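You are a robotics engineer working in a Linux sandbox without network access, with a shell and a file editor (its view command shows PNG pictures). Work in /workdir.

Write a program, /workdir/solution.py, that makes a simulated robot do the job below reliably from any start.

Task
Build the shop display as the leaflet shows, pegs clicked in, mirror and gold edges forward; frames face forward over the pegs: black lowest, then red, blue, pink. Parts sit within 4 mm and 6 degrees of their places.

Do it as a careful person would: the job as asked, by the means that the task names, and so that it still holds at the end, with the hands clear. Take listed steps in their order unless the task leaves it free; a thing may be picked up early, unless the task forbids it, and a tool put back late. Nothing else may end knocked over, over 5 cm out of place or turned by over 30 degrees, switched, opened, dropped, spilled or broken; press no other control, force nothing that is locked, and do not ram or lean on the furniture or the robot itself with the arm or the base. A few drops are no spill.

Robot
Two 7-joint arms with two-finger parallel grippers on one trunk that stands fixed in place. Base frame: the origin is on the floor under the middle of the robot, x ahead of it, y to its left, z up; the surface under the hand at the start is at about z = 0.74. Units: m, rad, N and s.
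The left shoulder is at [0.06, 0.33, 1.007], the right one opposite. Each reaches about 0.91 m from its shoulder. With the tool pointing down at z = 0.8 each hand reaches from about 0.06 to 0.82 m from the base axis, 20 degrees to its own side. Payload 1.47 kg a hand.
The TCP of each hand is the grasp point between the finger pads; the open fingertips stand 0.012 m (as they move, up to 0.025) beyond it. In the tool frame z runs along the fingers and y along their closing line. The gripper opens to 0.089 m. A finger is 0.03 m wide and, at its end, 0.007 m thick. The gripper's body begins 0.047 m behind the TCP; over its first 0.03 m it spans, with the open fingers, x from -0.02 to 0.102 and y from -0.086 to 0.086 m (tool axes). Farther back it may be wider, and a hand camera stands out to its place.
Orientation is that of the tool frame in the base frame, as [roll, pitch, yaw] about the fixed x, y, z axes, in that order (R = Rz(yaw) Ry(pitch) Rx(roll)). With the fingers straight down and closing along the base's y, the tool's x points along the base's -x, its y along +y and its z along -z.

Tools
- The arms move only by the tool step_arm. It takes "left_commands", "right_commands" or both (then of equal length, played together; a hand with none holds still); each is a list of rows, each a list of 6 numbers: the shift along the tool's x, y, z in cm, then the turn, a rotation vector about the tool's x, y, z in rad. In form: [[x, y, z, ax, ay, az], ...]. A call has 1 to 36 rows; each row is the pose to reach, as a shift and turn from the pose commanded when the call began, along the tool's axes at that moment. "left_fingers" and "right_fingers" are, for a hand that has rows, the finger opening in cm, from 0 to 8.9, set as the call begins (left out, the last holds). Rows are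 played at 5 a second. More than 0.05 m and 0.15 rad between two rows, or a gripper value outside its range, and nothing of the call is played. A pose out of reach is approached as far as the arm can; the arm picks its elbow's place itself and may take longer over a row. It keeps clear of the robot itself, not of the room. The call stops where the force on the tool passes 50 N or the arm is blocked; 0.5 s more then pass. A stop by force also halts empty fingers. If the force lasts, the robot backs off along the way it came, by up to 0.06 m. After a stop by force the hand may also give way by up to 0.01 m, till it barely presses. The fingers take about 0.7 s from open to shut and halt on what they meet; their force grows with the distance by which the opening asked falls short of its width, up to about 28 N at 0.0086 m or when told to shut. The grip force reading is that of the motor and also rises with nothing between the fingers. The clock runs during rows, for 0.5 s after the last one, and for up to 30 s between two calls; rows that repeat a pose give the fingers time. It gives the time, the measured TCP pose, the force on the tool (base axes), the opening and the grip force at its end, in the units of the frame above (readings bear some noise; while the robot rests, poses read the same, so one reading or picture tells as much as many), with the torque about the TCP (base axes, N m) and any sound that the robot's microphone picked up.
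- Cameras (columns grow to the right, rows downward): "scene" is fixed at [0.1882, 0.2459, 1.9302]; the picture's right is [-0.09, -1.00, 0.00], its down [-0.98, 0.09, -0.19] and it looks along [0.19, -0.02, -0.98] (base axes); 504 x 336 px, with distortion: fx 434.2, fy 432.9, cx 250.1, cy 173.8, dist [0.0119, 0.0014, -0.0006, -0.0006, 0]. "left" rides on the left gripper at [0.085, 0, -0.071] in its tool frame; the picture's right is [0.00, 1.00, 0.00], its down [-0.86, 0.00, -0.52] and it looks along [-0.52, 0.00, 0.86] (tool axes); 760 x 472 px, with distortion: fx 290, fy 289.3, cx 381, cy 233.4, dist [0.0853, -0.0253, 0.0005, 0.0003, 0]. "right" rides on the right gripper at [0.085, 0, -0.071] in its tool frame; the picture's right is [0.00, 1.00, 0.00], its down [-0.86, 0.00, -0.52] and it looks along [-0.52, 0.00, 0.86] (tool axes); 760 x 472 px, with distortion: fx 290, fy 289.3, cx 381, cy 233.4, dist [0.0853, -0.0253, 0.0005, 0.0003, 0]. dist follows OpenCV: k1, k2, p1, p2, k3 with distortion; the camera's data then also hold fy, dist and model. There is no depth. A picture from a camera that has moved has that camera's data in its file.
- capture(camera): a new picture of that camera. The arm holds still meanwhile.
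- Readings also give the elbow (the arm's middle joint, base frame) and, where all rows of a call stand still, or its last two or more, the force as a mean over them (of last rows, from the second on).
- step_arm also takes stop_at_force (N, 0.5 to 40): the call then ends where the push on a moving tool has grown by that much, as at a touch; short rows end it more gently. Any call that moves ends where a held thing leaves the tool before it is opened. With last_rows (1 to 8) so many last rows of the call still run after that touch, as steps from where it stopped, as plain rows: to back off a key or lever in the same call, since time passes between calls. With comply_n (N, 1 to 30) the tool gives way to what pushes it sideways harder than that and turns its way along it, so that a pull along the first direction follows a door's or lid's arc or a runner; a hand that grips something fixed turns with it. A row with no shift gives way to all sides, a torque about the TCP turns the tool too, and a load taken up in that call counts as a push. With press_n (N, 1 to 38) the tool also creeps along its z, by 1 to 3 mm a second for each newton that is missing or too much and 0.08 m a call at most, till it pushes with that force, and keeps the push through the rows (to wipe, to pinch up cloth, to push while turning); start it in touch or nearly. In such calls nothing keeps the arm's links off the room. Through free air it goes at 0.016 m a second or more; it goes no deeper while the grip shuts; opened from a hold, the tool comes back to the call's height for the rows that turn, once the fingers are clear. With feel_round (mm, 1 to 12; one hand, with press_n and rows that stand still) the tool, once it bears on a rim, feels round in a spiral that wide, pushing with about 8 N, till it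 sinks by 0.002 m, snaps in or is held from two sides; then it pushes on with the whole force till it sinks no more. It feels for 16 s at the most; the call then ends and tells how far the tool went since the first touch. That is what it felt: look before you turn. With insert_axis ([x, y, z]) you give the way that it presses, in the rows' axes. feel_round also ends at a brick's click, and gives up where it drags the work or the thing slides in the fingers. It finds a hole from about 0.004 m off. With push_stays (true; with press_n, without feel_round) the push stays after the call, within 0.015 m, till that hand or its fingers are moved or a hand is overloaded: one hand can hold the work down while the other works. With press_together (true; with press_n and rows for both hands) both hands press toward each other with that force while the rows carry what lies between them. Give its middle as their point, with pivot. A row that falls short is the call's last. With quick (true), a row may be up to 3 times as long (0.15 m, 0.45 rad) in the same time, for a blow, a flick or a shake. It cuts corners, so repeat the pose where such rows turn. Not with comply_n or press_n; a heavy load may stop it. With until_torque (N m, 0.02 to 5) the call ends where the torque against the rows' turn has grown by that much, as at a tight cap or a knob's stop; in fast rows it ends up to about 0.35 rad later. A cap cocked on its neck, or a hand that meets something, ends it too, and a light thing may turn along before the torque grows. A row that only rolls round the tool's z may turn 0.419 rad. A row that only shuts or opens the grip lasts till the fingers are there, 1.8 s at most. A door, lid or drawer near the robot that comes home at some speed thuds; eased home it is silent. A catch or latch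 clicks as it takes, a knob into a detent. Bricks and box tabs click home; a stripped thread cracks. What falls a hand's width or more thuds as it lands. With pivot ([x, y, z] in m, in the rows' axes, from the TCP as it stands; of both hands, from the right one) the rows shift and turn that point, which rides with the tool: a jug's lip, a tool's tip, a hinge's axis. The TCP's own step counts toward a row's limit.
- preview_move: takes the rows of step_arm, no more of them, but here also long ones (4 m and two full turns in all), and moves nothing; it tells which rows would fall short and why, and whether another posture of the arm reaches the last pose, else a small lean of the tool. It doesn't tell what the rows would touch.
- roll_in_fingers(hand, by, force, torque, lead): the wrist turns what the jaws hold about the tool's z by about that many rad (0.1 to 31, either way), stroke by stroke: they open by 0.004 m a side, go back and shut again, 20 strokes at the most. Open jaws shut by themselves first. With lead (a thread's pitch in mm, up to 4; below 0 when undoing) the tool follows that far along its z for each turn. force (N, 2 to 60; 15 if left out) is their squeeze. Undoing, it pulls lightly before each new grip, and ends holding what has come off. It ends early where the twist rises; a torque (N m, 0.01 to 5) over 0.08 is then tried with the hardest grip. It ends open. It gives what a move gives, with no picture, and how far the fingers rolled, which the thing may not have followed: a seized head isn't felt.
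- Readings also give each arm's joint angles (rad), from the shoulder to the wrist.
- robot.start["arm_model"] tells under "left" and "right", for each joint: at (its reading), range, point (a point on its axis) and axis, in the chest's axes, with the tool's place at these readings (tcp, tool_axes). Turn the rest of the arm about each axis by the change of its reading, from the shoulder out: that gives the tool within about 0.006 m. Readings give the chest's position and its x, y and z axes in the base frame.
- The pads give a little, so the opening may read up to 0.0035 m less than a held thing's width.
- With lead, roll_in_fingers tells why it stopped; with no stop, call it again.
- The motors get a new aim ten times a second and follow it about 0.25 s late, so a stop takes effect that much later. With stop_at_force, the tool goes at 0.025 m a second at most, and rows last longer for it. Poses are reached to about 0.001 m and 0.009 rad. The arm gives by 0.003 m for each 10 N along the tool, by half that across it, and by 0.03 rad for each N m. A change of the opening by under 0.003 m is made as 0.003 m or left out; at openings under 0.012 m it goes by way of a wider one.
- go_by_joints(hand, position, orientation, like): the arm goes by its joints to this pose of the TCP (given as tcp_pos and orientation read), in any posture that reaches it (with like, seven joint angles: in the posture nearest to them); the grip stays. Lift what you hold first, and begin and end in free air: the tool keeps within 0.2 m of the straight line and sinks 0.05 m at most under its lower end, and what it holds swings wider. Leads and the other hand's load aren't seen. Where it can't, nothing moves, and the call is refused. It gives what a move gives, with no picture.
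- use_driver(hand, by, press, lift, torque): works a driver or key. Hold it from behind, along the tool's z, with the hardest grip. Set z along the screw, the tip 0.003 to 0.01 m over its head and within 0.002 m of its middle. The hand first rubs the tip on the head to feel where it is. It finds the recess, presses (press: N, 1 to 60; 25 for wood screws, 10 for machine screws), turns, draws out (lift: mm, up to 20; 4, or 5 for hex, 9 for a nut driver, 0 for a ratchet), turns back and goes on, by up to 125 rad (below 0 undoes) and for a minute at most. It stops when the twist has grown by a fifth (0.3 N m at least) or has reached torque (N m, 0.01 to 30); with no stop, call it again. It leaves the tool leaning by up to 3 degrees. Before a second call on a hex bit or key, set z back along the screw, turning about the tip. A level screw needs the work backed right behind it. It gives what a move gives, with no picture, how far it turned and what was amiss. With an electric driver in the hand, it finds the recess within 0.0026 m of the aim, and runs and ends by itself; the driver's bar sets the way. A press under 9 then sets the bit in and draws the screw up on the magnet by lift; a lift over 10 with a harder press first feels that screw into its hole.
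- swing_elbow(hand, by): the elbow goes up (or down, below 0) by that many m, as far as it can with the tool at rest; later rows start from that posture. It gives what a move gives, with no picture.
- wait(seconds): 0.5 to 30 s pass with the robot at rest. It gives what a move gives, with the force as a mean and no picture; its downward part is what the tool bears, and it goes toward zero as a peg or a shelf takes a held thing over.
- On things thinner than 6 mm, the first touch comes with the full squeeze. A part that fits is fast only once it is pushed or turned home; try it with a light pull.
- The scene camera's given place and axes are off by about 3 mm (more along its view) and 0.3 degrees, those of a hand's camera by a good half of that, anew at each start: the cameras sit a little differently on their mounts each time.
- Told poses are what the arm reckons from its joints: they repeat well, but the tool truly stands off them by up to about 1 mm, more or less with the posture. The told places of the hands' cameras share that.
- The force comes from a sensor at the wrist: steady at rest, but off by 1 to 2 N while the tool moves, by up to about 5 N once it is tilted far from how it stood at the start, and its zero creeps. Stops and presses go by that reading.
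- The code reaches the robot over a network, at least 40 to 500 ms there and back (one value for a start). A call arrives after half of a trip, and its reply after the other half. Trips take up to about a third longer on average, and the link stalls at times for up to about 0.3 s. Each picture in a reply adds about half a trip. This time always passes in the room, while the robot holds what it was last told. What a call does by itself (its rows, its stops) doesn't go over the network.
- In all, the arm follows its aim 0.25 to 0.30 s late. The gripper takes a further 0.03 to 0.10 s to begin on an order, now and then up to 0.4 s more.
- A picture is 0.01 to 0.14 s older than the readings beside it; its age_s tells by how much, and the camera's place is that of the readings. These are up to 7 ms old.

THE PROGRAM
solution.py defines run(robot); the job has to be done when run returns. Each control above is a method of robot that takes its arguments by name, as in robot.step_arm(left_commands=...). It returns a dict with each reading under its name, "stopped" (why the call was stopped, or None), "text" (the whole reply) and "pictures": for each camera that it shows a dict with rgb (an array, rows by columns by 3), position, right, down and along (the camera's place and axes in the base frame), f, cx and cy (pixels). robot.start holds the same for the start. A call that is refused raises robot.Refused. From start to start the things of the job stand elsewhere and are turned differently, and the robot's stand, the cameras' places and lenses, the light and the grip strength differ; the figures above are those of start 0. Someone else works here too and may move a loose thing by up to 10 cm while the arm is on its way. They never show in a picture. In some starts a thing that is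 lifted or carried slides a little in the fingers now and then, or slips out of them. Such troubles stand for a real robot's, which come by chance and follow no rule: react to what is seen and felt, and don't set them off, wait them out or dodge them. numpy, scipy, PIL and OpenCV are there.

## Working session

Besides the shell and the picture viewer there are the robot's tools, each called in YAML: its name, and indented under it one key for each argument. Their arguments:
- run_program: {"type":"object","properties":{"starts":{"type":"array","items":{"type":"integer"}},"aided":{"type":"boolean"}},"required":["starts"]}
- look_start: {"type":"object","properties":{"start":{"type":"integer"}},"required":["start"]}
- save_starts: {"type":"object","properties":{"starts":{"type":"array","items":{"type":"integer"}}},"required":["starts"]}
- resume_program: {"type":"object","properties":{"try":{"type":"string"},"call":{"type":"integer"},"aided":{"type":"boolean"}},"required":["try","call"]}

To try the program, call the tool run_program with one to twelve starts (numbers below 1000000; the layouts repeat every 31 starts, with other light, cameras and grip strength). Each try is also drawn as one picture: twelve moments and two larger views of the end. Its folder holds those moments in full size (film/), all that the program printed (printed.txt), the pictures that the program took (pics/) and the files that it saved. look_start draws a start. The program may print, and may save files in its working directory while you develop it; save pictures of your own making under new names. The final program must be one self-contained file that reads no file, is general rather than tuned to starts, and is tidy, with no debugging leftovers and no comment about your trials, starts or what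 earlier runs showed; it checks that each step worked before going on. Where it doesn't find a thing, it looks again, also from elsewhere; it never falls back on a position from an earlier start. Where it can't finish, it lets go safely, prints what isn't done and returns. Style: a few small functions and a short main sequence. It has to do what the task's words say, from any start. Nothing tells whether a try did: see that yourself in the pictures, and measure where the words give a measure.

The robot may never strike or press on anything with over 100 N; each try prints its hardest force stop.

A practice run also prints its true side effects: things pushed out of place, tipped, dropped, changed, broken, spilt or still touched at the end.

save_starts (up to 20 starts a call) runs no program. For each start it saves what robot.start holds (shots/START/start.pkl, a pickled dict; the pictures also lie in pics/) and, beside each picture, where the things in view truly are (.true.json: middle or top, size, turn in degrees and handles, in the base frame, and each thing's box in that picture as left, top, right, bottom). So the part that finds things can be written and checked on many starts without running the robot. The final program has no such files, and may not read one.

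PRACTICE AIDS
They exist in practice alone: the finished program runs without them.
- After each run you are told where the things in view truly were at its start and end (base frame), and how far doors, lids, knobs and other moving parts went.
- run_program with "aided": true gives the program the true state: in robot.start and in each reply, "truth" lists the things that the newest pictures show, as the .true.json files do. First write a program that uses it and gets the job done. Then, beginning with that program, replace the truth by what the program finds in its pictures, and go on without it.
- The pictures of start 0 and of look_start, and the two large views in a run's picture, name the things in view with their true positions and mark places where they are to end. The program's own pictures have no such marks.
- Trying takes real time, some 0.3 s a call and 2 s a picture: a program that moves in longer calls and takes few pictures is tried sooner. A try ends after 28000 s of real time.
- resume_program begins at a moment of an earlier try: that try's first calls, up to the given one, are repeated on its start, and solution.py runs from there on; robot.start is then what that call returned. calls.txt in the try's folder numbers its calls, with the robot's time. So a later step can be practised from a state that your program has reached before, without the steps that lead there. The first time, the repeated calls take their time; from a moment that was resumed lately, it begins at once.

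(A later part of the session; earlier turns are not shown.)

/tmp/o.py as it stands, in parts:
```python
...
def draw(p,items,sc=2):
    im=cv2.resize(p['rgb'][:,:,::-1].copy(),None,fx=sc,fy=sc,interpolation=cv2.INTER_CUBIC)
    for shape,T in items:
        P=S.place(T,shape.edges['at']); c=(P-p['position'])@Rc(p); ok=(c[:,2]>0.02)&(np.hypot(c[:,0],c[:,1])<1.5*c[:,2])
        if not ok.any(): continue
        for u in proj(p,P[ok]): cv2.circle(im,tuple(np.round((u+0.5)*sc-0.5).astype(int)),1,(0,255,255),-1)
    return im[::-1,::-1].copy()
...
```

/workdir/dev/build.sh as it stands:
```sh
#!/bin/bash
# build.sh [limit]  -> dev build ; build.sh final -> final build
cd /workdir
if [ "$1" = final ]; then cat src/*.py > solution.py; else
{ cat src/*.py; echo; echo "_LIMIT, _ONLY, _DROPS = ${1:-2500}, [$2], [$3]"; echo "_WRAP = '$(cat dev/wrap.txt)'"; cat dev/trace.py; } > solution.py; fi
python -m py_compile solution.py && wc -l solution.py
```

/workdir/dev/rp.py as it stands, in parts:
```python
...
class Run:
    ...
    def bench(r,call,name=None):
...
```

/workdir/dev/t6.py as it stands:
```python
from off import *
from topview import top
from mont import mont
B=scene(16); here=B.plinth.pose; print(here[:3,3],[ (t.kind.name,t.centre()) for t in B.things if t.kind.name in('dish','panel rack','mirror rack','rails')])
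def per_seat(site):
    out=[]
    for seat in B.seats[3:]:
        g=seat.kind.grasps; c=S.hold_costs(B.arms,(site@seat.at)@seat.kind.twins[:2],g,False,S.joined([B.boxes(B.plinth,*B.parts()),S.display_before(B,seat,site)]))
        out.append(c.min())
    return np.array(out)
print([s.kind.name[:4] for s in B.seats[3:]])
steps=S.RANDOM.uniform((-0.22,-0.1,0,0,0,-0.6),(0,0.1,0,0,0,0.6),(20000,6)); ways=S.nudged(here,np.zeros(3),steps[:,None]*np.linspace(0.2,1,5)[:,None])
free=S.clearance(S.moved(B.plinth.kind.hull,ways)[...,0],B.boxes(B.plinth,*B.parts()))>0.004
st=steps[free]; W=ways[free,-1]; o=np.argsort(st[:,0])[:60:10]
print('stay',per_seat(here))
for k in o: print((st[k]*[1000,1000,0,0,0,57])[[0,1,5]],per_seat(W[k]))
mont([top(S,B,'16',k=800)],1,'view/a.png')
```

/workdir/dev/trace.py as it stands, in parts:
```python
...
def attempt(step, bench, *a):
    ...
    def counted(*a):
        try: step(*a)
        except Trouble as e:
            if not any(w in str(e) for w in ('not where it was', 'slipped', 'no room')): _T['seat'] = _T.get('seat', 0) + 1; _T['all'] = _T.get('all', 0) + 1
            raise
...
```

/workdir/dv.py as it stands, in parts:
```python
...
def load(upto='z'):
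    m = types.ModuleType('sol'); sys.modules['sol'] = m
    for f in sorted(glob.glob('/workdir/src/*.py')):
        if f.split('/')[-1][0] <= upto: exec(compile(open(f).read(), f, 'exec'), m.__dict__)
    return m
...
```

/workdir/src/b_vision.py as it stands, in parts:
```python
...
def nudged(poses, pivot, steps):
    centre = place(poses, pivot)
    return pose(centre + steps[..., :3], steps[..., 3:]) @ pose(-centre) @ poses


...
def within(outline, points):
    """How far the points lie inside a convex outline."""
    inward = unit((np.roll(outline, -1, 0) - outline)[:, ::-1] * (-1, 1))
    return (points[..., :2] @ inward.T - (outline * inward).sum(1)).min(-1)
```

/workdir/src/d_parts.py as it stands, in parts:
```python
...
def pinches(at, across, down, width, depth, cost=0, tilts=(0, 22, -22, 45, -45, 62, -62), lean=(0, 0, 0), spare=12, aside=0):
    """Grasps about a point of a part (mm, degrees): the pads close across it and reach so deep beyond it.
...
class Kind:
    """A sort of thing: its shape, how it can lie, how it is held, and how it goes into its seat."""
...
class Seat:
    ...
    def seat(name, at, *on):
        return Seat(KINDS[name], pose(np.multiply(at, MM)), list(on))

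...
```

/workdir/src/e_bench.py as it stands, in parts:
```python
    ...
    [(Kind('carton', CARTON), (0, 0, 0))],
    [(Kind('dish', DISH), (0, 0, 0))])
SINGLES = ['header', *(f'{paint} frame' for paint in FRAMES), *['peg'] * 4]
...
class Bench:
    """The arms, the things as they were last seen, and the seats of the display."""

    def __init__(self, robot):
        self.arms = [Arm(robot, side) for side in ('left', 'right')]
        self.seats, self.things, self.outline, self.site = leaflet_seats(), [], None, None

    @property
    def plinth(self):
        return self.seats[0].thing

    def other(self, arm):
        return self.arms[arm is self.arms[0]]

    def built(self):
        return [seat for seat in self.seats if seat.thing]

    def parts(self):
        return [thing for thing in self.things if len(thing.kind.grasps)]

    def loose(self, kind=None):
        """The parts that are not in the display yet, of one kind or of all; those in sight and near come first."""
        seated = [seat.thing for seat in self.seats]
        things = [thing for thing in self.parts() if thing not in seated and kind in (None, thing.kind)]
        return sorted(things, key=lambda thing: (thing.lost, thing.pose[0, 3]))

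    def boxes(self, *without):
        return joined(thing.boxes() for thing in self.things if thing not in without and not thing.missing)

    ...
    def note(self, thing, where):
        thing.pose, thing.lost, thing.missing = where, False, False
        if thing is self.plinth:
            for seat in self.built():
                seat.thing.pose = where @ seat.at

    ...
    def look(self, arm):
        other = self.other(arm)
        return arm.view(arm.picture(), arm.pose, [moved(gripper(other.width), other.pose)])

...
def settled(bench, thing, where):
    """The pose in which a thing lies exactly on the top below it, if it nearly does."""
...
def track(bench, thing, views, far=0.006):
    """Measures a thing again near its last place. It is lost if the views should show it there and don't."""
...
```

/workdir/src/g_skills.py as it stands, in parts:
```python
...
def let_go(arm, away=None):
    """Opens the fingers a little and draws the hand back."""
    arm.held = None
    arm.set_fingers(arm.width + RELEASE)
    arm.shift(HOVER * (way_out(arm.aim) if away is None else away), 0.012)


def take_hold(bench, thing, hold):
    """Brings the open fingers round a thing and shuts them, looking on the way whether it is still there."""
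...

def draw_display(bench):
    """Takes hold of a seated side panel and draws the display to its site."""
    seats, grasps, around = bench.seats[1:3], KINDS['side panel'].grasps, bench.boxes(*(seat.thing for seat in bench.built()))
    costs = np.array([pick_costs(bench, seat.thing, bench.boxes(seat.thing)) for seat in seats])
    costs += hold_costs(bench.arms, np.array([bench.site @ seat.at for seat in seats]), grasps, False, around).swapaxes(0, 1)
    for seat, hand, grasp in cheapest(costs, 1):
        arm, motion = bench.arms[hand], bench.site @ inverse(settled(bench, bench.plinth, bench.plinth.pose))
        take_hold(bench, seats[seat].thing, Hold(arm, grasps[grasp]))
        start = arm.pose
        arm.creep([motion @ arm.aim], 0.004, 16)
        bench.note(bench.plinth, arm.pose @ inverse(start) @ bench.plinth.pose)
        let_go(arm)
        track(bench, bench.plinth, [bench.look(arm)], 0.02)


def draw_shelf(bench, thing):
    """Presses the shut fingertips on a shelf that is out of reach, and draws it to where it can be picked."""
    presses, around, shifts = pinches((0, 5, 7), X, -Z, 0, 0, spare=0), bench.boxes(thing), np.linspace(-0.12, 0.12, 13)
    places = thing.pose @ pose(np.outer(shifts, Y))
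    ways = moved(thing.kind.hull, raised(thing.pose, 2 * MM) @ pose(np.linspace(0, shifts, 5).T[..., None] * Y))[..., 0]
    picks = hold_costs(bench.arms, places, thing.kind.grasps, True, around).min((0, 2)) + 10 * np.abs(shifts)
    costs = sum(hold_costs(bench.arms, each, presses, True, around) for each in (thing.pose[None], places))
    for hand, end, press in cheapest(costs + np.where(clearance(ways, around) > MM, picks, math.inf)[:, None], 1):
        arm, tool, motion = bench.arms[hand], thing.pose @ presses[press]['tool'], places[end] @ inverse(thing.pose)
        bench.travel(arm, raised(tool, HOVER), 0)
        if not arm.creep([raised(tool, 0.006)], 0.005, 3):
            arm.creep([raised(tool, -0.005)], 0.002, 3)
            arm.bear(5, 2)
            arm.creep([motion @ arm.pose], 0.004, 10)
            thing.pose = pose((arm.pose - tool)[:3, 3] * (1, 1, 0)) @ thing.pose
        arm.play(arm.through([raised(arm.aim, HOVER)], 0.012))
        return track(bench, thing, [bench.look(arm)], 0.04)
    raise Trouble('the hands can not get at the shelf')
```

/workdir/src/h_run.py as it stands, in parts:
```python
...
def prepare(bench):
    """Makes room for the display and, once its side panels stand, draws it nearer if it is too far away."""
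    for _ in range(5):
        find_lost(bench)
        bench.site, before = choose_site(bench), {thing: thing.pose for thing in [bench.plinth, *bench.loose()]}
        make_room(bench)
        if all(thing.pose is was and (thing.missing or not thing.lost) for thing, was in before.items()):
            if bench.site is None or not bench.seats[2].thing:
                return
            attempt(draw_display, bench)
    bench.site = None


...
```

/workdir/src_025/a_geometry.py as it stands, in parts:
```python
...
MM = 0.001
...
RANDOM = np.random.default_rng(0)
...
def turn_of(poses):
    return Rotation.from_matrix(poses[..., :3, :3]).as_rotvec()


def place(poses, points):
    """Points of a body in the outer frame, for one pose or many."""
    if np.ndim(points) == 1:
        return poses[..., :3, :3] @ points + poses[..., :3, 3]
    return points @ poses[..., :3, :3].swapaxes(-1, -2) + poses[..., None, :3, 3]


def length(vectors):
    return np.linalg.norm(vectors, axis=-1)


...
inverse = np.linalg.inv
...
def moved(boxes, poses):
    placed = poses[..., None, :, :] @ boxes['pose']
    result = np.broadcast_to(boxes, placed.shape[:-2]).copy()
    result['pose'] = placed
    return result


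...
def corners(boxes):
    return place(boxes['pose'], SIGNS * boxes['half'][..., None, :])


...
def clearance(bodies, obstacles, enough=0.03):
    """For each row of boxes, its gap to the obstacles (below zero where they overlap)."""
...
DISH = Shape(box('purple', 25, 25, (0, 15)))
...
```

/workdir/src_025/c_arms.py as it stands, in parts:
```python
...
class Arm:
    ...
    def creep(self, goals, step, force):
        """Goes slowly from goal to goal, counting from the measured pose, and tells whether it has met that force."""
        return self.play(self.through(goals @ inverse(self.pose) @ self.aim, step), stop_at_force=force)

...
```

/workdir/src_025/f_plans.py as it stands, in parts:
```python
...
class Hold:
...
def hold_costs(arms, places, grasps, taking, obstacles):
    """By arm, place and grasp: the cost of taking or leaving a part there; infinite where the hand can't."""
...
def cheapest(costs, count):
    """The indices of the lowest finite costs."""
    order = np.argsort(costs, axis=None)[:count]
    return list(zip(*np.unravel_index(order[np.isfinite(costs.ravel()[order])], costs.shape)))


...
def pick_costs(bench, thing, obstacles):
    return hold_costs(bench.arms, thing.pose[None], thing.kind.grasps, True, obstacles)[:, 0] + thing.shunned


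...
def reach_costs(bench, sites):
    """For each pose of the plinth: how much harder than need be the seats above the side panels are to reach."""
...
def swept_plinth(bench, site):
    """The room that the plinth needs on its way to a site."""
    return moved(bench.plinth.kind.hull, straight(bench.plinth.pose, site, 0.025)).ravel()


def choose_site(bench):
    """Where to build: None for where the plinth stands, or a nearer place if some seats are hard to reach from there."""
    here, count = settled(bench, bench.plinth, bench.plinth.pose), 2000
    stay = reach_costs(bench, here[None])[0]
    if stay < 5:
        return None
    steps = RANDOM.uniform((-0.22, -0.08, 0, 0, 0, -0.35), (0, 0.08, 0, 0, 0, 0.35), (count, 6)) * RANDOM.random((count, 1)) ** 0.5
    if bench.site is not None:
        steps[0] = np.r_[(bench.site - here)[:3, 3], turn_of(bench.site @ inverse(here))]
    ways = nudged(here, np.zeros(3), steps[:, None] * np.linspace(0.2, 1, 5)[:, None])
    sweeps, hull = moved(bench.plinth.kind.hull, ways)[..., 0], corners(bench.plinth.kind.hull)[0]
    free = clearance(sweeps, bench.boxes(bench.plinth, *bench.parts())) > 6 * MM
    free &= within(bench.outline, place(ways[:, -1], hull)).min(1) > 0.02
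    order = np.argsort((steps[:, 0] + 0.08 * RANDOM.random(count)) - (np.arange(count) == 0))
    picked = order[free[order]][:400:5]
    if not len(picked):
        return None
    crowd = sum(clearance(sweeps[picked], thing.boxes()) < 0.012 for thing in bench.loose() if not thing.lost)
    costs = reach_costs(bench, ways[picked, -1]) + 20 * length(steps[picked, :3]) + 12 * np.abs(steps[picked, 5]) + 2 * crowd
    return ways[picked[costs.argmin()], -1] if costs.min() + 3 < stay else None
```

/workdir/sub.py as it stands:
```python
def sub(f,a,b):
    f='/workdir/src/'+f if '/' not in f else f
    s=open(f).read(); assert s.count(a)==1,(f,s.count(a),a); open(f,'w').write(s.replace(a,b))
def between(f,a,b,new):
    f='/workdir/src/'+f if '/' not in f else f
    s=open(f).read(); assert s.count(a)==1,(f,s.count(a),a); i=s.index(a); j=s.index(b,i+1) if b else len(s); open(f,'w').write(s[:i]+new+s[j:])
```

```bash
cd /workdir && OMP_NUM_THREADS=1 python dev/t6.py; cat dev/dry.py; grep -n "DISH\|def gripper\|def fingers\|def tip_of" -A6 src/a_geometry.py | head -120
```

```text
[0.73 0.16 0.74] [('mirror rack', array([ 0.65, -0.02,  0.75])), ('panel rack', array([0.66, 0.33, 0.75])), ('rails', array([0.71, 0.54, 0.75])), ('dish', array([0.54, 0.24, 0.75]))]
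['shel', 'shel', 'shel', 'shel', 'peg', 'peg', 'peg', 'peg', 'mirr', 'head', 'name', 'blac', 'red ', 'blue', 'pink']
stay [ 0.    0.    0.86   inf  1.05  1.05  2.27   inf  4.09   inf  3.28 -0.55 -0.21  1.84   inf]
[-41.37 -15.56  -7.88] [ 0.    0.    0.    3.52  1.05  1.05  1.05   inf  2.31   inf  3.28 -0.55 -0.55 -0.55  2.09]
[-34.23  -1.26  -3.48] [ 0.    0.    0.     inf  1.05  1.05  1.05   inf  3.25   inf  3.28 -0.55 -0.55 -0.16  2.5 ]
[-29.85   4.41  -6.03] [ 0.    0.    0.     inf  1.05  1.05  1.05   inf  4.25   inf  3.28 -0.55 -0.55 -0.16  2.25]
[-27.69  15.86   1.84] [ 0.    0.    0.    2.39  1.05  1.05  1.05   inf  4.19   inf  3.28 -0.55 -0.55  0.79   inf]
[-25.58   3.92  -2.55] [ 0.    0.    0.15   inf  1.05  1.05  1.05   inf  4.21   inf  3.28 -0.55 -0.55 -0.1   3.24]
[-24.73   1.7   -6.34] [ 0.    0.    0.24   inf  1.05  1.05  1.05   inf  4.23   inf  3.28 -0.55 -0.55 -0.16  2.35]
# dry run: exact kinematics, perception that confirms what is believed
import sys; sys.path.insert(0,'/workdir'); sys.path.insert(0,'/workdir/dev')
L=list(map(int,sys.argv[1:])); sys.argv=['x']; from off import *; import traceback,re
from scipy.spatial.transform import Rotation
class Mock:
    Refused=KeyError
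    def __init__(m,B): m.B=B; m.t=0; m.pics=0; m.next_width=None; m.state={a.side:[a.aim.copy(),a.joints.copy(),0.089] for a in B.arms}; m.bear=False
    def reply(m,text=''):
        r=dict(stopped=None,text=text)
        for s,(T,q,w) in m.state.items(): r.update({s+'_tcp_pos':T[:3,3],s+'_orientation':Rotation.from_matrix(T[:3,:3]).as_euler('xyz'),s+'_joint angles':q,s+'_gripper_width':w,s+'_force':np.zeros(3),s+'_moment':np.zeros(3)})
        return r
    def go_by_joints(m,hand,position,orientation,like): m.state[hand][1]=np.array(like); m.t+=3; LOG.append('go'); return m.reply()
    def step_arm(m,**k):
        text=''
        for a in m.B.arms:
            rows=k.get(a.side+'_commands')
            if rows is None: continue
            st=m.state[a.side]; rows=np.array(rows); P=st[0]@S.pose(rows[:,:3]/100,rows[:,3:]); assert len(rows)<=36
            d,an=S.offset(np.r_[st[0][None],P[:-1]],P); assert d.max()<0.0501 and an.max()<0.1501,(d.max(),an.max())
            Q=a.chain.track(st[1],P); bad=((Q<a.chain.low-0.15-[0,0,0,.4,0,0,.07])|(Q>a.chain.high+0.15+np.eye(7)[6]*.07)).any(1)|(S.offset(a.chain.forward(Q)[0],P)[0]>0.003)
            n=bad.argmax() if bad.any() else len(P)
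            if bad.any(): text='out of reach'; LOG.append('REACH'+str(Q[n].round(2))+f'{n}/{len(P)} {S.offset(a.chain.forward(Q)[0],P)[0][n]*1000:.0f}mm '+'>'.join(f.name for f in traceback.extract_stack()[-7:-2]))
            if n: st[0],st[1]=P[n-1],Q[n-1]
            m.t+=n*0.2+0.8
            f=k.get(a.side+'_fingers')
            if f is not None: st[2]=f/100 if f>0 else m.next_width if m.next_width else st[2] if a.held else 0
        return m.reply(text)
def bear(arm,force,rounds): arm.robot.t+=1.6; arm.clicks+=force>15
S.Arm.bear=bear
LOG=[]
fh=S.find_hole
def find_hole(arm,kind,home,along): S.touch_down(arm,home,0.0075); arm.robot.t+=4; return True
S.find_hole=find_hole
ci=S.click_in
def click_in(arm,top): ci(arm,top); return True
S.click_in=click_in
import warnings; warnings.simplefilter('ignore')
S.measure=lambda bench,thing,guess,views:S.Fit(guess,90,100)
rt=S.Arm.route
def route(arm,goal,obs):
    r=rt(arm,goal,obs)
    if r is None: LOG.append('noroute')
    return r
S.Arm.route=route
def note(name):
    f=getattr(S,name)
    def g(*a):
        t=[x for x in a if isinstance(x,(S.Thing,S.Seat))]; LOG.append(dict(set_aside='ASIDE:',unblock='UNBLOCK:',draw_display='DRAW',put_down='put',hand_over='H',insert='',seek='SEEK:',draw_shelf='DRAG:')[name]+(t[0].kind.name[:3] if t else ''))
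        if name=='draw_display': B=a[0]; LOG[-1]+=str(((B.site-B.plinth.pose)[:2,3]*1000).round())+f'{np.degrees(S.turn_of(B.site@S.inverse(B.plinth.pose))[2]):.0f}'
        return f(*a)
    setattr(S,name,g)
for n in 'set_aside unblock draw_display put_down hand_over insert draw_shelf'.split(): note(n)
co=S.close_on
def close_on(arm,thing,grasp):
    arm.robot.next_width=grasp['width']
    try: co(arm,thing,grasp)
    finally: arm.robot.next_width=None
S.close_on=close_on
def look(B,arm): arm.robot.pics+=1; return types.SimpleNamespace(camera=arm.pose@arm.mount)
S.Bench.look=look; S.overview=lambda B:[]; S.survey=lambda B,v:None
S.refit=lambda shape,views,others,starts,play,roam:S.Fit(starts[0],90,100); S.fit=lambda shape,views,others,start,play,**k:S.Fit(start,90,100)
def seek(B,t):
    sp=S.free_spots(B,t,t.kind.resting[0],B.boxes(t),50); t.pose=sp[np.argmin(sp[:,0,3]+abs(sp[:,1,3]))]; t.lost=False; LOG.append('SEEK:'+t.kind.name[:3])
S.seek=seek; S.print=lambda *a:LOG.append('['+' '.join(map(str,a))+']')
Bench=S.Bench
for s in L:
    S.Bench=Bench; B=scene(s); m=Mock(B); LOG.clear(); t0=time.time()
    for a in B.arms: a.robot=m
    class F:
        park=Bench.park
        def __new__(c,r): return B
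    S.Bench=F
    try: S.run(m)
    except Exception: traceback.print_exc()
    line=' '.join(LOG).replace('the hands can not get at the','noget').replace('there is no way to put the','noput')
    for _ in range(3): line=re.sub(r'((?:\S+ ){1,12}?)\1+',lambda m:m[1]+'*'+str(len(m[0])//len(m[1]))+' ',line)
    print(f'{s:2d}',line.replace('[the display is built]','OK')[:600],f'robot {m.t:.0f}s pics {m.pics} cpu {time.time()-t0:.0f}s',flush=True)
202:DISH = Shape(box('purple', 25, 25, (0, 15)))
203-CARTON = Shape(box('card', 80, 55, (0, 90)))
204-LEAFLET = Shape(moved(box('white', 212, (0, 4), (0, 300)), pose(turn=-0.496 * X)))
205-
206-
207:def tip_of(opening):
208-    """How far the fingertips stand beyond the TCP."""
209-    return -0.0305 + math.sqrt(0.055 ** 2 - (opening / 2 - 0.009) ** 2)
210-
211-
212:def fingers(opening, pieces=((14.8, 7.5, 17.5, 0), (14.8, 8.5, 38, 17.5))):
213-    """Pairs of boxes, each so wide, so thick from the pad outward, and from so far to so far behind the tip."""
214-    tip, pad = tip_of(opening) / MM, opening / 2 / MM
215-    return joined(box('black', wide, sorted((side * pad, side * (pad + thick))), (tip - far, tip - near))
216-                  for wide, thick, far, near in pieces for side in (-1, 1))
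217-
218-
219:def gripper(opening):
220-    """Fingers, knuckles, body and camera in the tool frame."""
221-    knuckles = (7.5, 55 - 0.11 * opening / MM, 107, 62)
222-    return joined([fingers(opening, ((14.8, 7.5, 38, 0), (10, 15, 38, 12), (15, 23, 54, 38), (15, 33, 72, 54), knuckles)),
223-                   box('white', (-22, 28), 52, (-85, -47)), box('white', (-55, 38), 50, (-160, -85)),
224-                   box('black', (28, 105), 17, (-110, -58))])
```

```bash
cd /workdir && python - <<'E'
import json,glob
for f in sorted(glob.glob('shots/16/pics/*scene*.true.json')):
    for t in json.load(open(f)) if isinstance(json.load(open(f)),list) else json.load(open(f))['things']:
        print({k:v for k,v in t.items() if k!='box'})
E
sed -n 1,120p src/a_geometry.py
```

```text
{'name': 'display plinth', 'centre': [0.724, 0.166, 0.75], 'size': [0.196, 0.256, 0.02], 'yaw': -92.0, 'tilt': 0, 'foot_top_z': [0.74, 0.76]}
{'name': 'stepped side panel', 'centre': [0.664, 0.353, 0.819], 'size': [0.222, 0.005, 0.15], 'yaw': -1.0, 'tilt': 0, 'foot_top_z': [0.744, 0.894]}
{'name': 'stepped side panel', 'centre': [0.664, 0.305, 0.819], 'size': [0.222, 0.005, 0.15], 'yaw': -1.0, 'tilt': 0, 'foot_top_z': [0.744, 0.894]}
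{'name': 'display shelf', 'centre': [0.603, 0.489, 0.754], 'size': [0.18, 0.048, 0.005], 'yaw': -64.0, 'tilt': 0, 'foot_top_z': [0.752, 0.757]}
{'name': 'display frame', 'centre': [0.63, -0.118, 0.763], 'size': [0.137, 0.013, 0.047], 'yaw': 0.0, 'tilt': 0, 'foot_top_z': [0.74, 0.787]}
{'name': 'display shelf', 'centre': [0.673, 0.524, 0.754], 'size': [0.18, 0.048, 0.005], 'yaw': -64.0, 'tilt': 0, 'foot_top_z': [0.752, 0.757]}
{'name': 'display frame', 'centre': [0.518, -0.18, 0.763], 'size': [0.137, 0.013, 0.047], 'yaw': -97.0, 'tilt': 0, 'foot_top_z': [0.74, 0.787]}
{'name': 'display shelf', 'centre': [0.743, 0.558, 0.754], 'size': [0.18, 0.048, 0.005], 'yaw': -64.0, 'tilt': 0, 'foot_top_z': [0.752, 0.757]}
{'name': 'display frame', 'centre': [0.816, -0.203, 0.763], 'size': [0.137, 0.013, 0.047], 'yaw': -62.0, 'tilt': 0, 'foot_top_z': [0.74, 0.787]}
{'name': 'display shelf', 'centre': [0.813, 0.593, 0.754], 'size': [0.18, 0.048, 0.005], 'yaw': -64.0, 'tilt': 0, 'foot_top_z': [0.752, 0.757]}
{'name': 'display frame', 'centre': [0.674, -0.217, 0.763], 'size': [0.137, 0.013, 0.047], 'yaw': -91.0, 'tilt': 0, 'foot_top_z': [0.74, 0.787]}
{'name': 'mirror panel', 'centre': [0.699, 0.013, 0.8], 'size': [0.18, 0.004, 0.112], 'yaw': 0.0, 'tilt': 0, 'foot_top_z': [0.744, 0.856]}
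{'name': 'header sign', 'centre': [0.699, -0.023, 0.766], 'size': [0.15, 0.012, 0.04], 'yaw': 0.0, 'tilt': 0, 'foot_top_z': [0.746, 0.786]}
{'name': 'name plate', 'centre': [0.699, -0.059, 0.763], 'size': [0.1, 0.004, 0.034], 'yaw': 0.0, 'tilt': 0, 'foot_top_z': [0.746, 0.78]}
{'name': 'nose peg', 'centre': [0.56, -0.211, 0.746], 'size': [0.013, 0.013, 0.021], 'yaw': 1.0, 'tilt': 90, 'foot_top_z': [0.74, 0.753]}
{'name': 'nose peg', 'centre': [0.451, -0.164, 0.746], 'size': [0.013, 0.013, 0.021], 'yaw': -37.0, 'tilt': 90, 'foot_top_z': [0.74, 0.753]}
"""Builds the shop display of the leaflet from the parts on the bench.

Every part, rack and gripper is a set of painted boxes. The same boxes serve to find a part in the
pictures, to measure its pose, and to keep the arms clear. Poses are 4 x 4 matrices; shapes are in mm.
"""
import contextlib
import functools
import itertools
import math
from dataclasses import dataclass, field, replace

import cv2
import numpy as np
from scipy.linalg import block_diag
from scipy.spatial.transform import Rotation

MM = 0.001
TABLE = 0.74
X, Y, Z = np.eye(3)
RANDOM = np.random.default_rng(0)


# ---------------------------------------------------------------- poses and boxes

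def pose(at=(0, 0, 0), turn=(0, 0, 0)):
    at, turn = np.broadcast_arrays(np.array(at, float), np.array(turn, float))
    result = np.zeros(at.shape[:-1] + (4, 4))
    result[..., :3, :3] = Rotation.from_rotvec(turn.reshape(-1, 3).copy()).as_matrix().reshape(at.shape + (3,))
    result[..., :3, 3], result[..., 3, 3] = at, 1
    return result


def pose_of(x, y, z, at):
    result = np.eye(4)
    result[:3] = np.transpose([x, y, z, at])
    return result


def turn_about(point, turn):
    return pose(point) @ pose(turn=turn) @ pose(-np.asarray(point))


def turn_of(poses):
    return Rotation.from_matrix(poses[..., :3, :3]).as_rotvec()


def place(poses, points):
    """Points of a body in the outer frame, for one pose or many."""
    if np.ndim(points) == 1:
        return poses[..., :3, :3] @ points + poses[..., :3, 3]
    return points @ poses[..., :3, :3].swapaxes(-1, -2) + poses[..., None, :3, 3]


def length(vectors):
    return np.linalg.norm(vectors, axis=-1)


def unit(vectors):
    return vectors / (length(vectors)[..., None] + 1e-12)


inverse = np.linalg.inv
BOX = np.dtype([('pose', float, (4, 4)), ('half', float, 3), ('paint', 'U8')])
SIGNS = np.array(list(itertools.product((-1, 1), repeat=3)))


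def box(paint, *spans):
    """A box from its spans along x, y and z; a single number stands for a span about zero."""
    ends = np.array([span if np.ndim(span) else (-span, span) for span in spans]) * MM
    return np.array([(pose(ends.mean(1)), np.ptp(ends, axis=1) / 2, paint)], BOX)


def wire(paint, points, deep, wide):
    """Bars from point to point, so deep along y and so wide across."""
    bars = []
    for a, b in zip(np.array(points[:-1]), np.array(points[1:])):
        along = unit(b - a)
        across = unit(np.cross(along, Y))
        bars.append((pose_of(along, np.cross(across, along), across, (a + b) / 2 * MM),
                     np.array([length(b - a), deep, wide]) / 2 * MM, paint))
    return np.array(bars, BOX)


def cylinder(paint, radius, span, sides=8):
    half = math.pi / sides
    slab = box(paint, radius * math.cos(half), radius * math.sin(half), span)
    return moved(slab, pose(turn=np.outer(np.arange(sides // 2) * 2 * half, Z))).ravel()


def moved(boxes, poses):
    placed = poses[..., None, :, :] @ boxes['pose']
    result = np.broadcast_to(boxes, placed.shape[:-2]).copy()
    result['pose'] = placed
    return result


def joined(groups):
    return np.concatenate([np.zeros(0, BOX), *groups])


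def corners(boxes):
    return place(boxes['pose'], SIGNS * boxes['half'][..., None, :])


def cast(origin, rays, boxes):
    """For each ray: how far along it the first box is met, which box that is, and its normal there."""
    axes, half = boxes['pose'][:, :3, :3], boxes['half'].T[..., None].astype('f4')
    start = np.einsum('mi,mij->jm', origin - boxes['pose'][:, :3, 3], axes)[..., None].astype('f4')
    ways = (axes.transpose(2, 0, 1) @ rays.T + 1e-9).astype('f4')
    middle, spread = -start / ways, half / np.abs(ways)
    enters, leaves = middle - spread, (middle + spread).min(0)
    enter = enters.max(0)
    enter[(enter > leaves) | (enter < 0)] = np.inf
    first, each = enter.argmin(0), np.arange(len(rays))
    normals = axes[first, :, enters[:, first, each].argmax(0)]
    return enter[first, each], first, -normals * np.sign((normals * rays).sum(1))[:, None]


def separation(a, b):
    """For pairs of boxes: the widest gap between them along any of their axes, or across two of them."""
```

View /workdir/view/a.png

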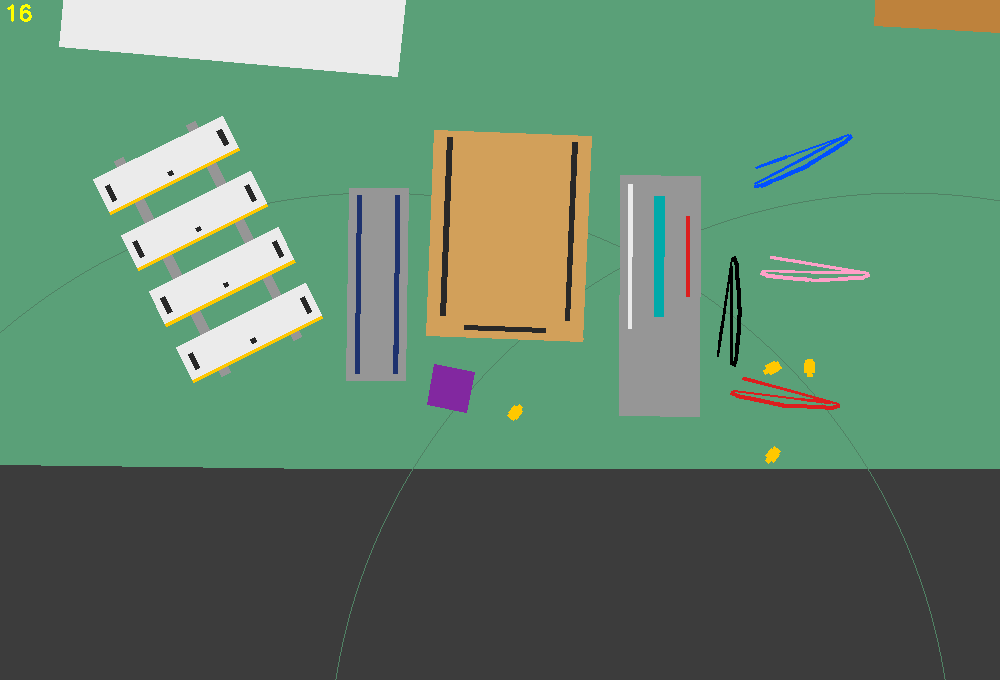

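```bash
cd /workdir && sed -n 120,175p src/a_geometry.py; grep -n "def nudged" -A6 src/*.py; cat dev/wrap.txt; cat sub.py
```

```text
    """For pairs of boxes: the widest gap between them along any of their axes, or across two of them."""
    u, v = (np.ascontiguousarray(boxes['pose'][:, :3].transpose(2, 1, 0), 'f4') for boxes in (a, b))
    crossed = np.cross(u[:3, None], v[None, :3], axis=2).reshape(9, 3, -1)
    lines = np.concatenate([u[:3], v[:3], crossed])
    spans = np.concatenate([u[:3] * a['half'].T[:, None], v[:3] * b['half'].T[:, None], u[3:] - v[3:]], dtype='f4')
    along, sizes = np.abs(np.einsum('lin,sin->sln', lines, spans)), np.linalg.norm(lines, axis=1)
    return ((along[6] - along[:6].sum(0) - 1e-7) / (sizes + 1e-6)).max(0)


def clearance(bodies, obstacles, enough=0.03):
    """For each row of boxes, its gap to the obstacles (below zero where they overlap)."""
    flat, gaps = bodies.ravel(), np.full(bodies.size, enough)
    points, radii = flat['pose'][:, :, 3].T.astype('f4', order='C'), length(flat['half']).astype('f4')
    near = [np.flatnonzero((np.abs(to_local @ points) - half).max(0) < radii + enough) for to_local, half in
            zip(inverse(obstacles['pose'])[:, :3].astype('f4'), obstacles['half'][..., None].astype('f4'))]
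    own, other = np.concatenate([np.zeros(0, int), *near]), np.repeat(np.arange(len(near)), [len(each) for each in near])
    for first in range(0, len(own), 2000):
        pairs = slice(first, first + 2000)
        np.minimum.at(gaps, own[pairs], separation(flat[own[pairs]], obstacles[other[pairs]]))
    return gaps.reshape(bodies.shape).min(-1)


class Shape:
    """Boxes, with points along their edges that the pictures are compared with."""

    def __init__(self, *groups):
        self.boxes = joined(groups)
        self.corners = corners(self.boxes).reshape(-1, 3)
        self.centre = (self.corners.min(0) + self.corners.max(0)) / 2
        self.size = length(np.ptp(self.corners, axis=0))
        edges = []
        for frame, half, paint in self.boxes:
            for axis in np.flatnonzero(half > 1.9 * MM):
                count = math.ceil(math.sqrt(half[axis] / self.size * 250))
                along = np.outer((np.arange(count) + 0.5) / count * 2 - 1, frame[:3, axis] * half[axis])
                for signs in SIGNS[SIGNS[:, axis] > 0] * (np.arange(3) != axis):
                    inward = -frame[:3, :3] @ (signs * np.minimum(half, self.size / 30))
                    edges += [(point, frame[:3, axis], frame[:3, :3] @ signs, inward, paint)
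                              for point in place(frame, signs * half) + along]
        edges = np.array(edges, [(name, float, 3) for name in ('at', 'along', 'out', 'in')] + [('paint', 'U8')])
        local = place(inverse(self.boxes['pose']), edges['at'] + 0.2 * MM * edges['out'])
        self.edges = RANDOM.permutation(edges[~(np.abs(local) < self.boxes['half'][:, None]).all(2).any(0)])


# ---------------------------------------------------------------- the parts
# Axes as in the finished display: x to the viewer's right, y to the back, z up, from the middle of the foot.

def side_panel():
    treads = [box('navy', 2.5, (50 * k - 111, 50 * k - 61), (0, 34 + 28 * k)) for k in range(4)]
    tabs = [box('navy', 2.5, (50 * k - 96, 50 * k - 76), (34 + 28 * k, 39 + 28 * k)) for k in range(4)]
    prongs = [box('navy', 2.5, span, (116, 150)) for span in ((89, 97.5), (102.5, 111))]
    return Shape(*treads, *tabs, box('navy', 2.5, (89, 111), (0, 116)), *prongs)


def spectacles(paint):
    angles = np.linspace(0, 2 * math.pi, 13)
src/b_vision.py:107:def nudged(poses, pivot, steps):
src/b_vision.py-108-    centre = place(poses, pivot)
src/b_vision.py-109-    return pose(centre + steps[..., :3], steps[..., 3:]) @ pose(-centre) @ poses
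src/b_vision.py-110-
src/b_vision.py-111-
src/b_vision.py-112-class Search:
src/b_vision.py-113-    """Finds poses that put a shape's paints inside its edges, and not outside them."""
overview survey track track_held seek look_at best_plan choose_site close_on let_go take_hold take_over reach_in hand_over put_down seat_pose insert work_in find_hole search_round measure click_in sits_right confirm draw_display empty_hands set_aside unblock make_room prepare bring inspect draw_shelfdef sub(f,a,b):
    f='/workdir/src/'+f if '/' not in f else f
    s=open(f).read(); assert s.count(a)==1,(f,s.count(a),a); open(f,'w').write(s.replace(a,b))
def between(f,a,b,new):
    f='/workdir/src/'+f if '/' not in f else f
    s=open(f).read(); assert s.count(a)==1,(f,s.count(a),a); i=s.index(a); j=s.index(b,i+1) if b else len(s); open(f,'w').write(s[:i]+new+s[j:])
```

```bash
cd /workdir && cp -r src src_027 && python - <<'E'
from sub import *
sub('e_bench.py',"[(Kind('dish', DISH), (0, 0, 0))])","[(Kind('dish', DISH, grasps=[pinches((0, 0, 10), across, -Z, 50, 6) for across in (X, Y)]), (0, 0, 0))])")
sub('e_bench.py',"""    def other(self, arm):""","""    @property
    def dish(self):
        return next(thing for thing in self.things if thing.kind.shape is DISH)

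    def other(self, arm):""")
sub('e_bench.py',"return [thing for thing in self.things if len(thing.kind.grasps)]","return [thing for thing in self.things if any(thing.kind is seat.kind for seat in self.seats[1:])]")
between('f_plans.py',"def choose_site(bench):",None,'''def dish_spots(bench):
    """Where the dish is, and then the clear spots to which it could be slid without being out of its place."""
    steps = [(0.042 * math.cos(way), 0.042 * math.sin(way), 0, 0, 0, turn) for way in np.arange(0, 6.2, 0.2) for turn in (0, 0.25, -0.25)]
    spots = nudged(bench.dish.origin, np.zeros(3), np.array(steps))
    clear = clearance(moved(DISH.boxes, spots), bench.boxes(bench.dish)) > 6 * MM
    return np.r_[[bench.dish.pose], spots[clear & (within(bench.outline, place(spots, DISH.corners)).min(1) > 0.01)]]


def choose_site(bench):
    """Where to build: None for where the plinth stands, or a nearer place if some seats are hard to reach from there."""
    here, count = settled(bench, bench.plinth, bench.plinth.pose), 2000
    stay = reach_costs(bench, here[None])[0]
    if stay < 5:
        return None
    steps = RANDOM.uniform((-0.22, -0.08, 0, 0, 0, -0.35), (0, 0.08, 0, 0, 0, 0.35), (count, 6)) * RANDOM.random((count, 1)) ** 0.5
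    if bench.site is not None:
        steps[0] = np.r_[(bench.site - here)[:3, 3], turn_of(bench.site @ inverse(here))]
    ways = nudged(here, np.zeros(3), steps[:, None] * np.linspace(0.2, 1, 5)[:, None])
    sweeps, hull = moved(bench.plinth.kind.hull, ways)[..., 0], corners(bench.plinth.kind.hull)[0]
    free = clearance(sweeps, bench.boxes(bench.plinth, bench.dish, *bench.parts())) > 6 * MM
    free &= within(bench.outline, place(ways[:, -1], hull)).min(1) > 0.02
    order = np.argsort((steps[:, 0] + 0.08 * RANDOM.random(count)) - (np.arange(count) == 0))
    for spots, gain in (([bench.dish.pose], 3), (dish_spots(bench), 12)):
        room = np.max([clearance(sweeps, moved(DISH.boxes, spot)) for spot in spots], 0)
        picked = order[(free & (room > 6 * MM))[order]][:400:5]
        if len(picked):
            crowd = sum(clearance(sweeps[picked], thing.boxes()) < 0.012 for thing in bench.loose() if not thing.lost)
            costs = reach_costs(bench, ways[picked, -1]) + 20 * length(steps[picked, :3]) + 12 * np.abs(steps[picked, 5]) + 2 * crowd
            if costs.min() + gain < stay:
                return ways[picked[costs.argmin()], -1]
    return None
''')
between('g_skills.py',"def draw_display(bench):","def draw_shelf",'''def draw(bench, thing, handles, site):
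    """Takes hold of a thing by one of these handles and draws it over the bench to a site."""
    grasps, motion = handles[0].kind.grasps, site @ inverse(settled(bench, thing, thing.pose))
    costs = np.array([pick_costs(bench, handle, bench.boxes(handle)) for handle in handles])
    ends = np.array([motion @ handle.pose for handle in handles])
    costs += hold_costs(bench.arms, ends, grasps, False, bench.boxes(thing, *handles)).swapaxes(0, 1)
    for handle, hand, grasp in cheapest(costs, 1):
        arm = bench.arms[hand]
        take_hold(bench, handles[handle], Hold(arm, grasps[grasp]))
        start = arm.pose
        arm.creep([motion @ arm.aim], 0.004, 16)
        bench.note(thing, arm.pose @ inverse(start) @ thing.pose)
        let_go(arm)
        track(bench, thing, [bench.look(arm)], 0.02)


def draw_display(bench):
    """Draws the display to its site by a side panel or, while the dish is in the way, slides that aside."""
    spots = dish_spots(bench)
    gaps = clearance(moved(DISH.boxes, spots), swept_plinth(bench, bench.site))
    if gaps[0] < 4 * MM:
        draw(bench, bench.dish, [bench.dish], spots[gaps.argmax()])
    else:
        draw(bench, bench.plinth, [seat.thing for seat in bench.seats[1:3]], bench.site)


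''')
sub('h_run.py',"    for _ in range(5):\n        find_lost","    for _ in range(7):\n        find_lost")
E
sed -i 's/ draw_display / draw_display draw /' dev/wrap.txt; cat dev/dv.py | head -30; OMP_NUM_THREADS=1 python dev/dry.py 16 16 15
```

```text
16 UNBLOCK:she DRAG:she [noget shelf] sid *2 ASIDE:peg put UNBLOCK:she DRAG:she [noget shelf] *2 DRAW[-79. -27.]5 UNBLOCK:she DRAG:she [noget shelf] DRAW[-126.  -20.]-1 UNBLOCK:she DRAG:she [noget shelf] she *3 UNBLOCK:she DRAG:she *2 go H peg put *2 H peg *2 go H peg go mir robot 635s pics 80 cpu 90s
16 ASIDE:peg put UNBLOCK:she DRAG:she [noget shelf] *2 go sid *2 UNBLOCK:she DRAG:she [noget shelf] DRAW[-83. -14.]-7 UNBLOCK:she DRAG:she [noget shelf] DRAW[-115.  -29.]3 UNBLOCK:she DRAG:she [noget shelf] she *3 UNBLOCK:she DRAG:she *2 go H peg put *2 H peg go H peg *2 mir robot 648s pics 81 cpu 82s
15 UNBLOCK:she DRAG:she [noget shelf] sid *2 UNBLOCK:she DRAG:she [noget shelf] DRAW[-73.  -7.]1 UNBLOCK:she DRAG:she [noget shelf] she *3 UNBLOCK:she DRAG:she *2 H peg *2 go peg go H peg mir robot 502s pics 67 cpu 50scat: dev/dv.py: No such file or directory
Traceback (most recent call last):
  File "/workdir/dev/dry.py", line 73, in <module>
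    try: S.run(m)
         ~~~~~^^^
  File "/workdir/src/h_run.py", line 158, in run
    attempt(build, bench)
    ~~~~~~~^^^^^^^^^^^^^^
  File "/workdir/src/h_run.py", line 33, in attempt
    step(bench, *arguments)
    ~~~~^^^^^^^^^^^^^^^^^^^
  File "/workdir/src/h_run.py", line 151, in build
    fill(bench, seat)
    ~~~~^^^^^^^^^^^^^
  File "/workdir/src/h_run.py", line 131, in fill
    attempt(bring, bench, seat)
    ~~~~~~~^^^^^^^^^^^^^^^^^^^^
  File "/workdir/src/h_run.py", line 33, in attempt
    step(bench, *arguments)
    ~~~~^^^^^^^^^^^^^^^^^^^
  File "/workdir/src/h_run.py", line 122, in bring
    confirm(bench, seat, thing, [bench.look(hold.arm)])
    ~~~~~~~^^^^^^^^^^^^^^^^^^^^^^^^^^^^^^^^^^^^^^^^^^^^
  File "/workdir/src/g_skills.py", line 257, in confirm
    if sits_right(bench, seat, thing, views) or sits_right(bench, seat, thing, look_round(bench, points, distance)):
       ~~~~~~~~~~^^^^^^^^^^^^^^^^^^^^^^^^^^^
  File "/workdir/src/g_skills.py", line 246, in sits_right
    found.pose = glass_side(found.pose, views, others)
                 ~~~~~~~~~~^^^^^^^^^^^^^^^^^^^^^^^^^^^
  File "/workdir/src/e_bench.py", line 296, in glass_side
    for front, colours in face_pairs(MIRROR, where, pairs, views, others):
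                          ~~~~~~~~~~^^^^^^^^^^^^^^^^^^^^^^^^^^^^^^^^^^^^^
  File "/workdir/src/e_bench.py", line 278, in face_pairs
    pixels, free = view.project(points)[0], cast(eye, points.reshape(-1, 3) - eye, joined([others, view.robot_boxes]))[0] > 0.98
                   ^^^^^^^^^^^^
AttributeError: 'types.SimpleNamespace' object has no attribute 'project'
Traceback (most recent call last):
  File "/workdir/dev/dry.py", line 73, in <module>
    try: S.run(m)
         ~~~~~^^^
  File "/workdir/src/h_run.py", line 158, in run
    attempt(build, bench)
    ~~~~~~~^^^^^^^^^^^^^^
  File "/workdir/src/h_run.py", line 33, in attempt
    step(bench, *arguments)
    ~~~~^^^^^^^^^^^^^^^^^^^
  File "/workdir/src/h_run.py", line 151, in build
    fill(bench, seat)
    ~~~~^^^^^^^^^^^^^
  File "/workdir/src/h_run.py", line 131, in fill
    attempt(bring, bench, seat)
    ~~~~~~~^^^^^^^^^^^^^^^^^^^^
  File "/workdir/src/h_run.py", line 33, in attempt
    step(bench, *arguments)
    ~~~~^^^^^^^^^^^^^^^^^^^
  File "/workdir/src/h_run.py", line 122, in bring
    confirm(bench, seat, thing, [bench.look(hold.arm)])
    ~~~~~~~^^^^^^^^^^^^^^^^^^^^^^^^^^^^^^^^^^^^^^^^^^^^
  File "/workdir/src/g_skills.py", line 257, in confirm
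    if sits_right(bench, seat, thing, views) or sits_right(bench, seat, thing, look_round(bench, points, distance)):
       ~~~~~~~~~~^^^^^^^^^^^^^^^^^^^^^^^^^^^
  File "/workdir/src/g_skills.py", line 246, in sits_right
    found.pose = glass_side(found.pose, views, others)
                 ~~~~~~~~~~^^^^^^^^^^^^^^^^^^^^^^^^^^^
  File "/workdir/src/e_bench.py", line 296, in glass_side
    for front, colours in face_pairs(MIRROR, where, pairs, views, others):
                          ~~~~~~~~~~^^^^^^^^^^^^^^^^^^^^^^^^^^^^^^^^^^^^^
  File "/workdir/src/e_bench.py", line 278, in face_pairs
    pixels, free = view.project(points)[0], cast(eye, points.reshape(-1, 3) - eye, joined([others, view.robot_boxes]))[0] > 0.98
                   ^^^^^^^^^^^^
AttributeError: 'types.SimpleNamespace' object has no attribute 'project'
Traceback (most recent call last):
  File "/workdir/dev/dry.py", line 73, in <module>
    try: S.run(m)
         ~~~~~^^^
  File "/workdir/src/h_run.py", line 158, in run
    attempt(build, bench)
    ~~~~~~~^^^^^^^^^^^^^^
  File "/workdir/src/h_run.py", line 33, in attempt
    step(bench, *arguments)
    ~~~~^^^^^^^^^^^^^^^^^^^
  File "/workdir/src/h_run.py", line 151, in build
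    fill(bench, seat)
    ~~~~^^^^^^^^^^^^^
  File "/workdir/src/h_run.py", line 131, in fill
    attempt(bring, bench, seat)
    ~~~~~~~^^^^^^^^^^^^^^^^^^^^
  File "/workdir/src/h_run.py", line 33, in attempt
    step(bench, *arguments)
    ~~~~^^^^^^^^^^^^^^^^^^^
  File "/workdir/src/h_run.py", line 122, in bring
    confirm(bench, seat, thing, [bench.look(hold.arm)])
    ~~~~~~~^^^^^^^^^^^^^^^^^^^^^^^^^^^^^^^^^^^^^^^^^^^^
  File "/workdir/src/g_skills.py", line 257, in confirm
    if sits_right(bench, seat, thing, views) or sits_right(bench, seat, thing, look_round(bench, points, distance)):
       ~~~~~~~~~~^^^^^^^^^^^^^^^^^^^^^^^^^^^
  File "/workdir/src/g_skills.py", line 246, in sits_right
    found.pose = glass_side(found.pose, views, others)
                 ~~~~~~~~~~^^^^^^^^^^^^^^^^^^^^^^^^^^^
  File "/workdir/src/e_bench.py", line 296, in glass_side
    for front, colours in face_pairs(MIRROR, where, pairs, views, others):
                          ~~~~~~~~~~^^^^^^^^^^^^^^^^^^^^^^^^^^^^^^^^^^^^^
  File "/workdir/src/e_bench.py", line 278, in face_pairs
    pixels, free = view.project(points)[0], cast(eye, points.reshape(-1, 3) - eye, joined([others, view.robot_boxes]))[0] > 0.98
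                   ^^^^^^^^^^^^
AttributeError: 'types.SimpleNamespace' object has no attribute 'project'
```

```bash
cd /workdir && python - <<'E'
from sub import *
sub('/workdir/dev/dry.py',"S.measure=lambda","S.glass_side=lambda where,views,others:where\nS.measure=lambda")
sub('/workdir/dev/trace.py',"('not where it was', 'slipped', 'no room')","('not where it was', 'slipped', 'no room', 'get at the shelf')")
E
OMP_NUM_THREADS=1 python dev/dry.py 16 1 5 6
```

```text
16 UNBLOCK:she DRAG:she [noget shelf] sid *2 ASIDE:peg put UNBLOCK:she DRAG:she [noget shelf] *2 DRAW[-79. -27.]5 UNBLOCK:she DRAG:she [noget shelf] DRAW[-126.  -20.]-1 UNBLOCK:she DRAG:she [noget shelf] she *3 UNBLOCK:she DRAG:she *2 go H peg put *2 H peg *2 go H peg go mir go hea nam go bla red put blu pin OK robot 921s pics 129 cpu 104s
 1 sid *2 she *4 go put *2 H peg go H peg *2 go put H peg mir hea nam bla red blu pin go OK robot 788s pics 119 cpu 55s
 5 ASIDE:peg put sid *2 she *4 H peg *3 put H peg go mir hea nam bla red go blu pin go OK robot 810s pics 118 cpu 54s
 6 sid *2 noroute go she *2 *2 go put *2 H peg *3 go put H peg mir hea nam bla red blu put pin OK robot 854s pics 125 cpu 63s
```

```bash
cd /workdir && dev/build.sh 2500
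```

```text
2211 solution.py
```

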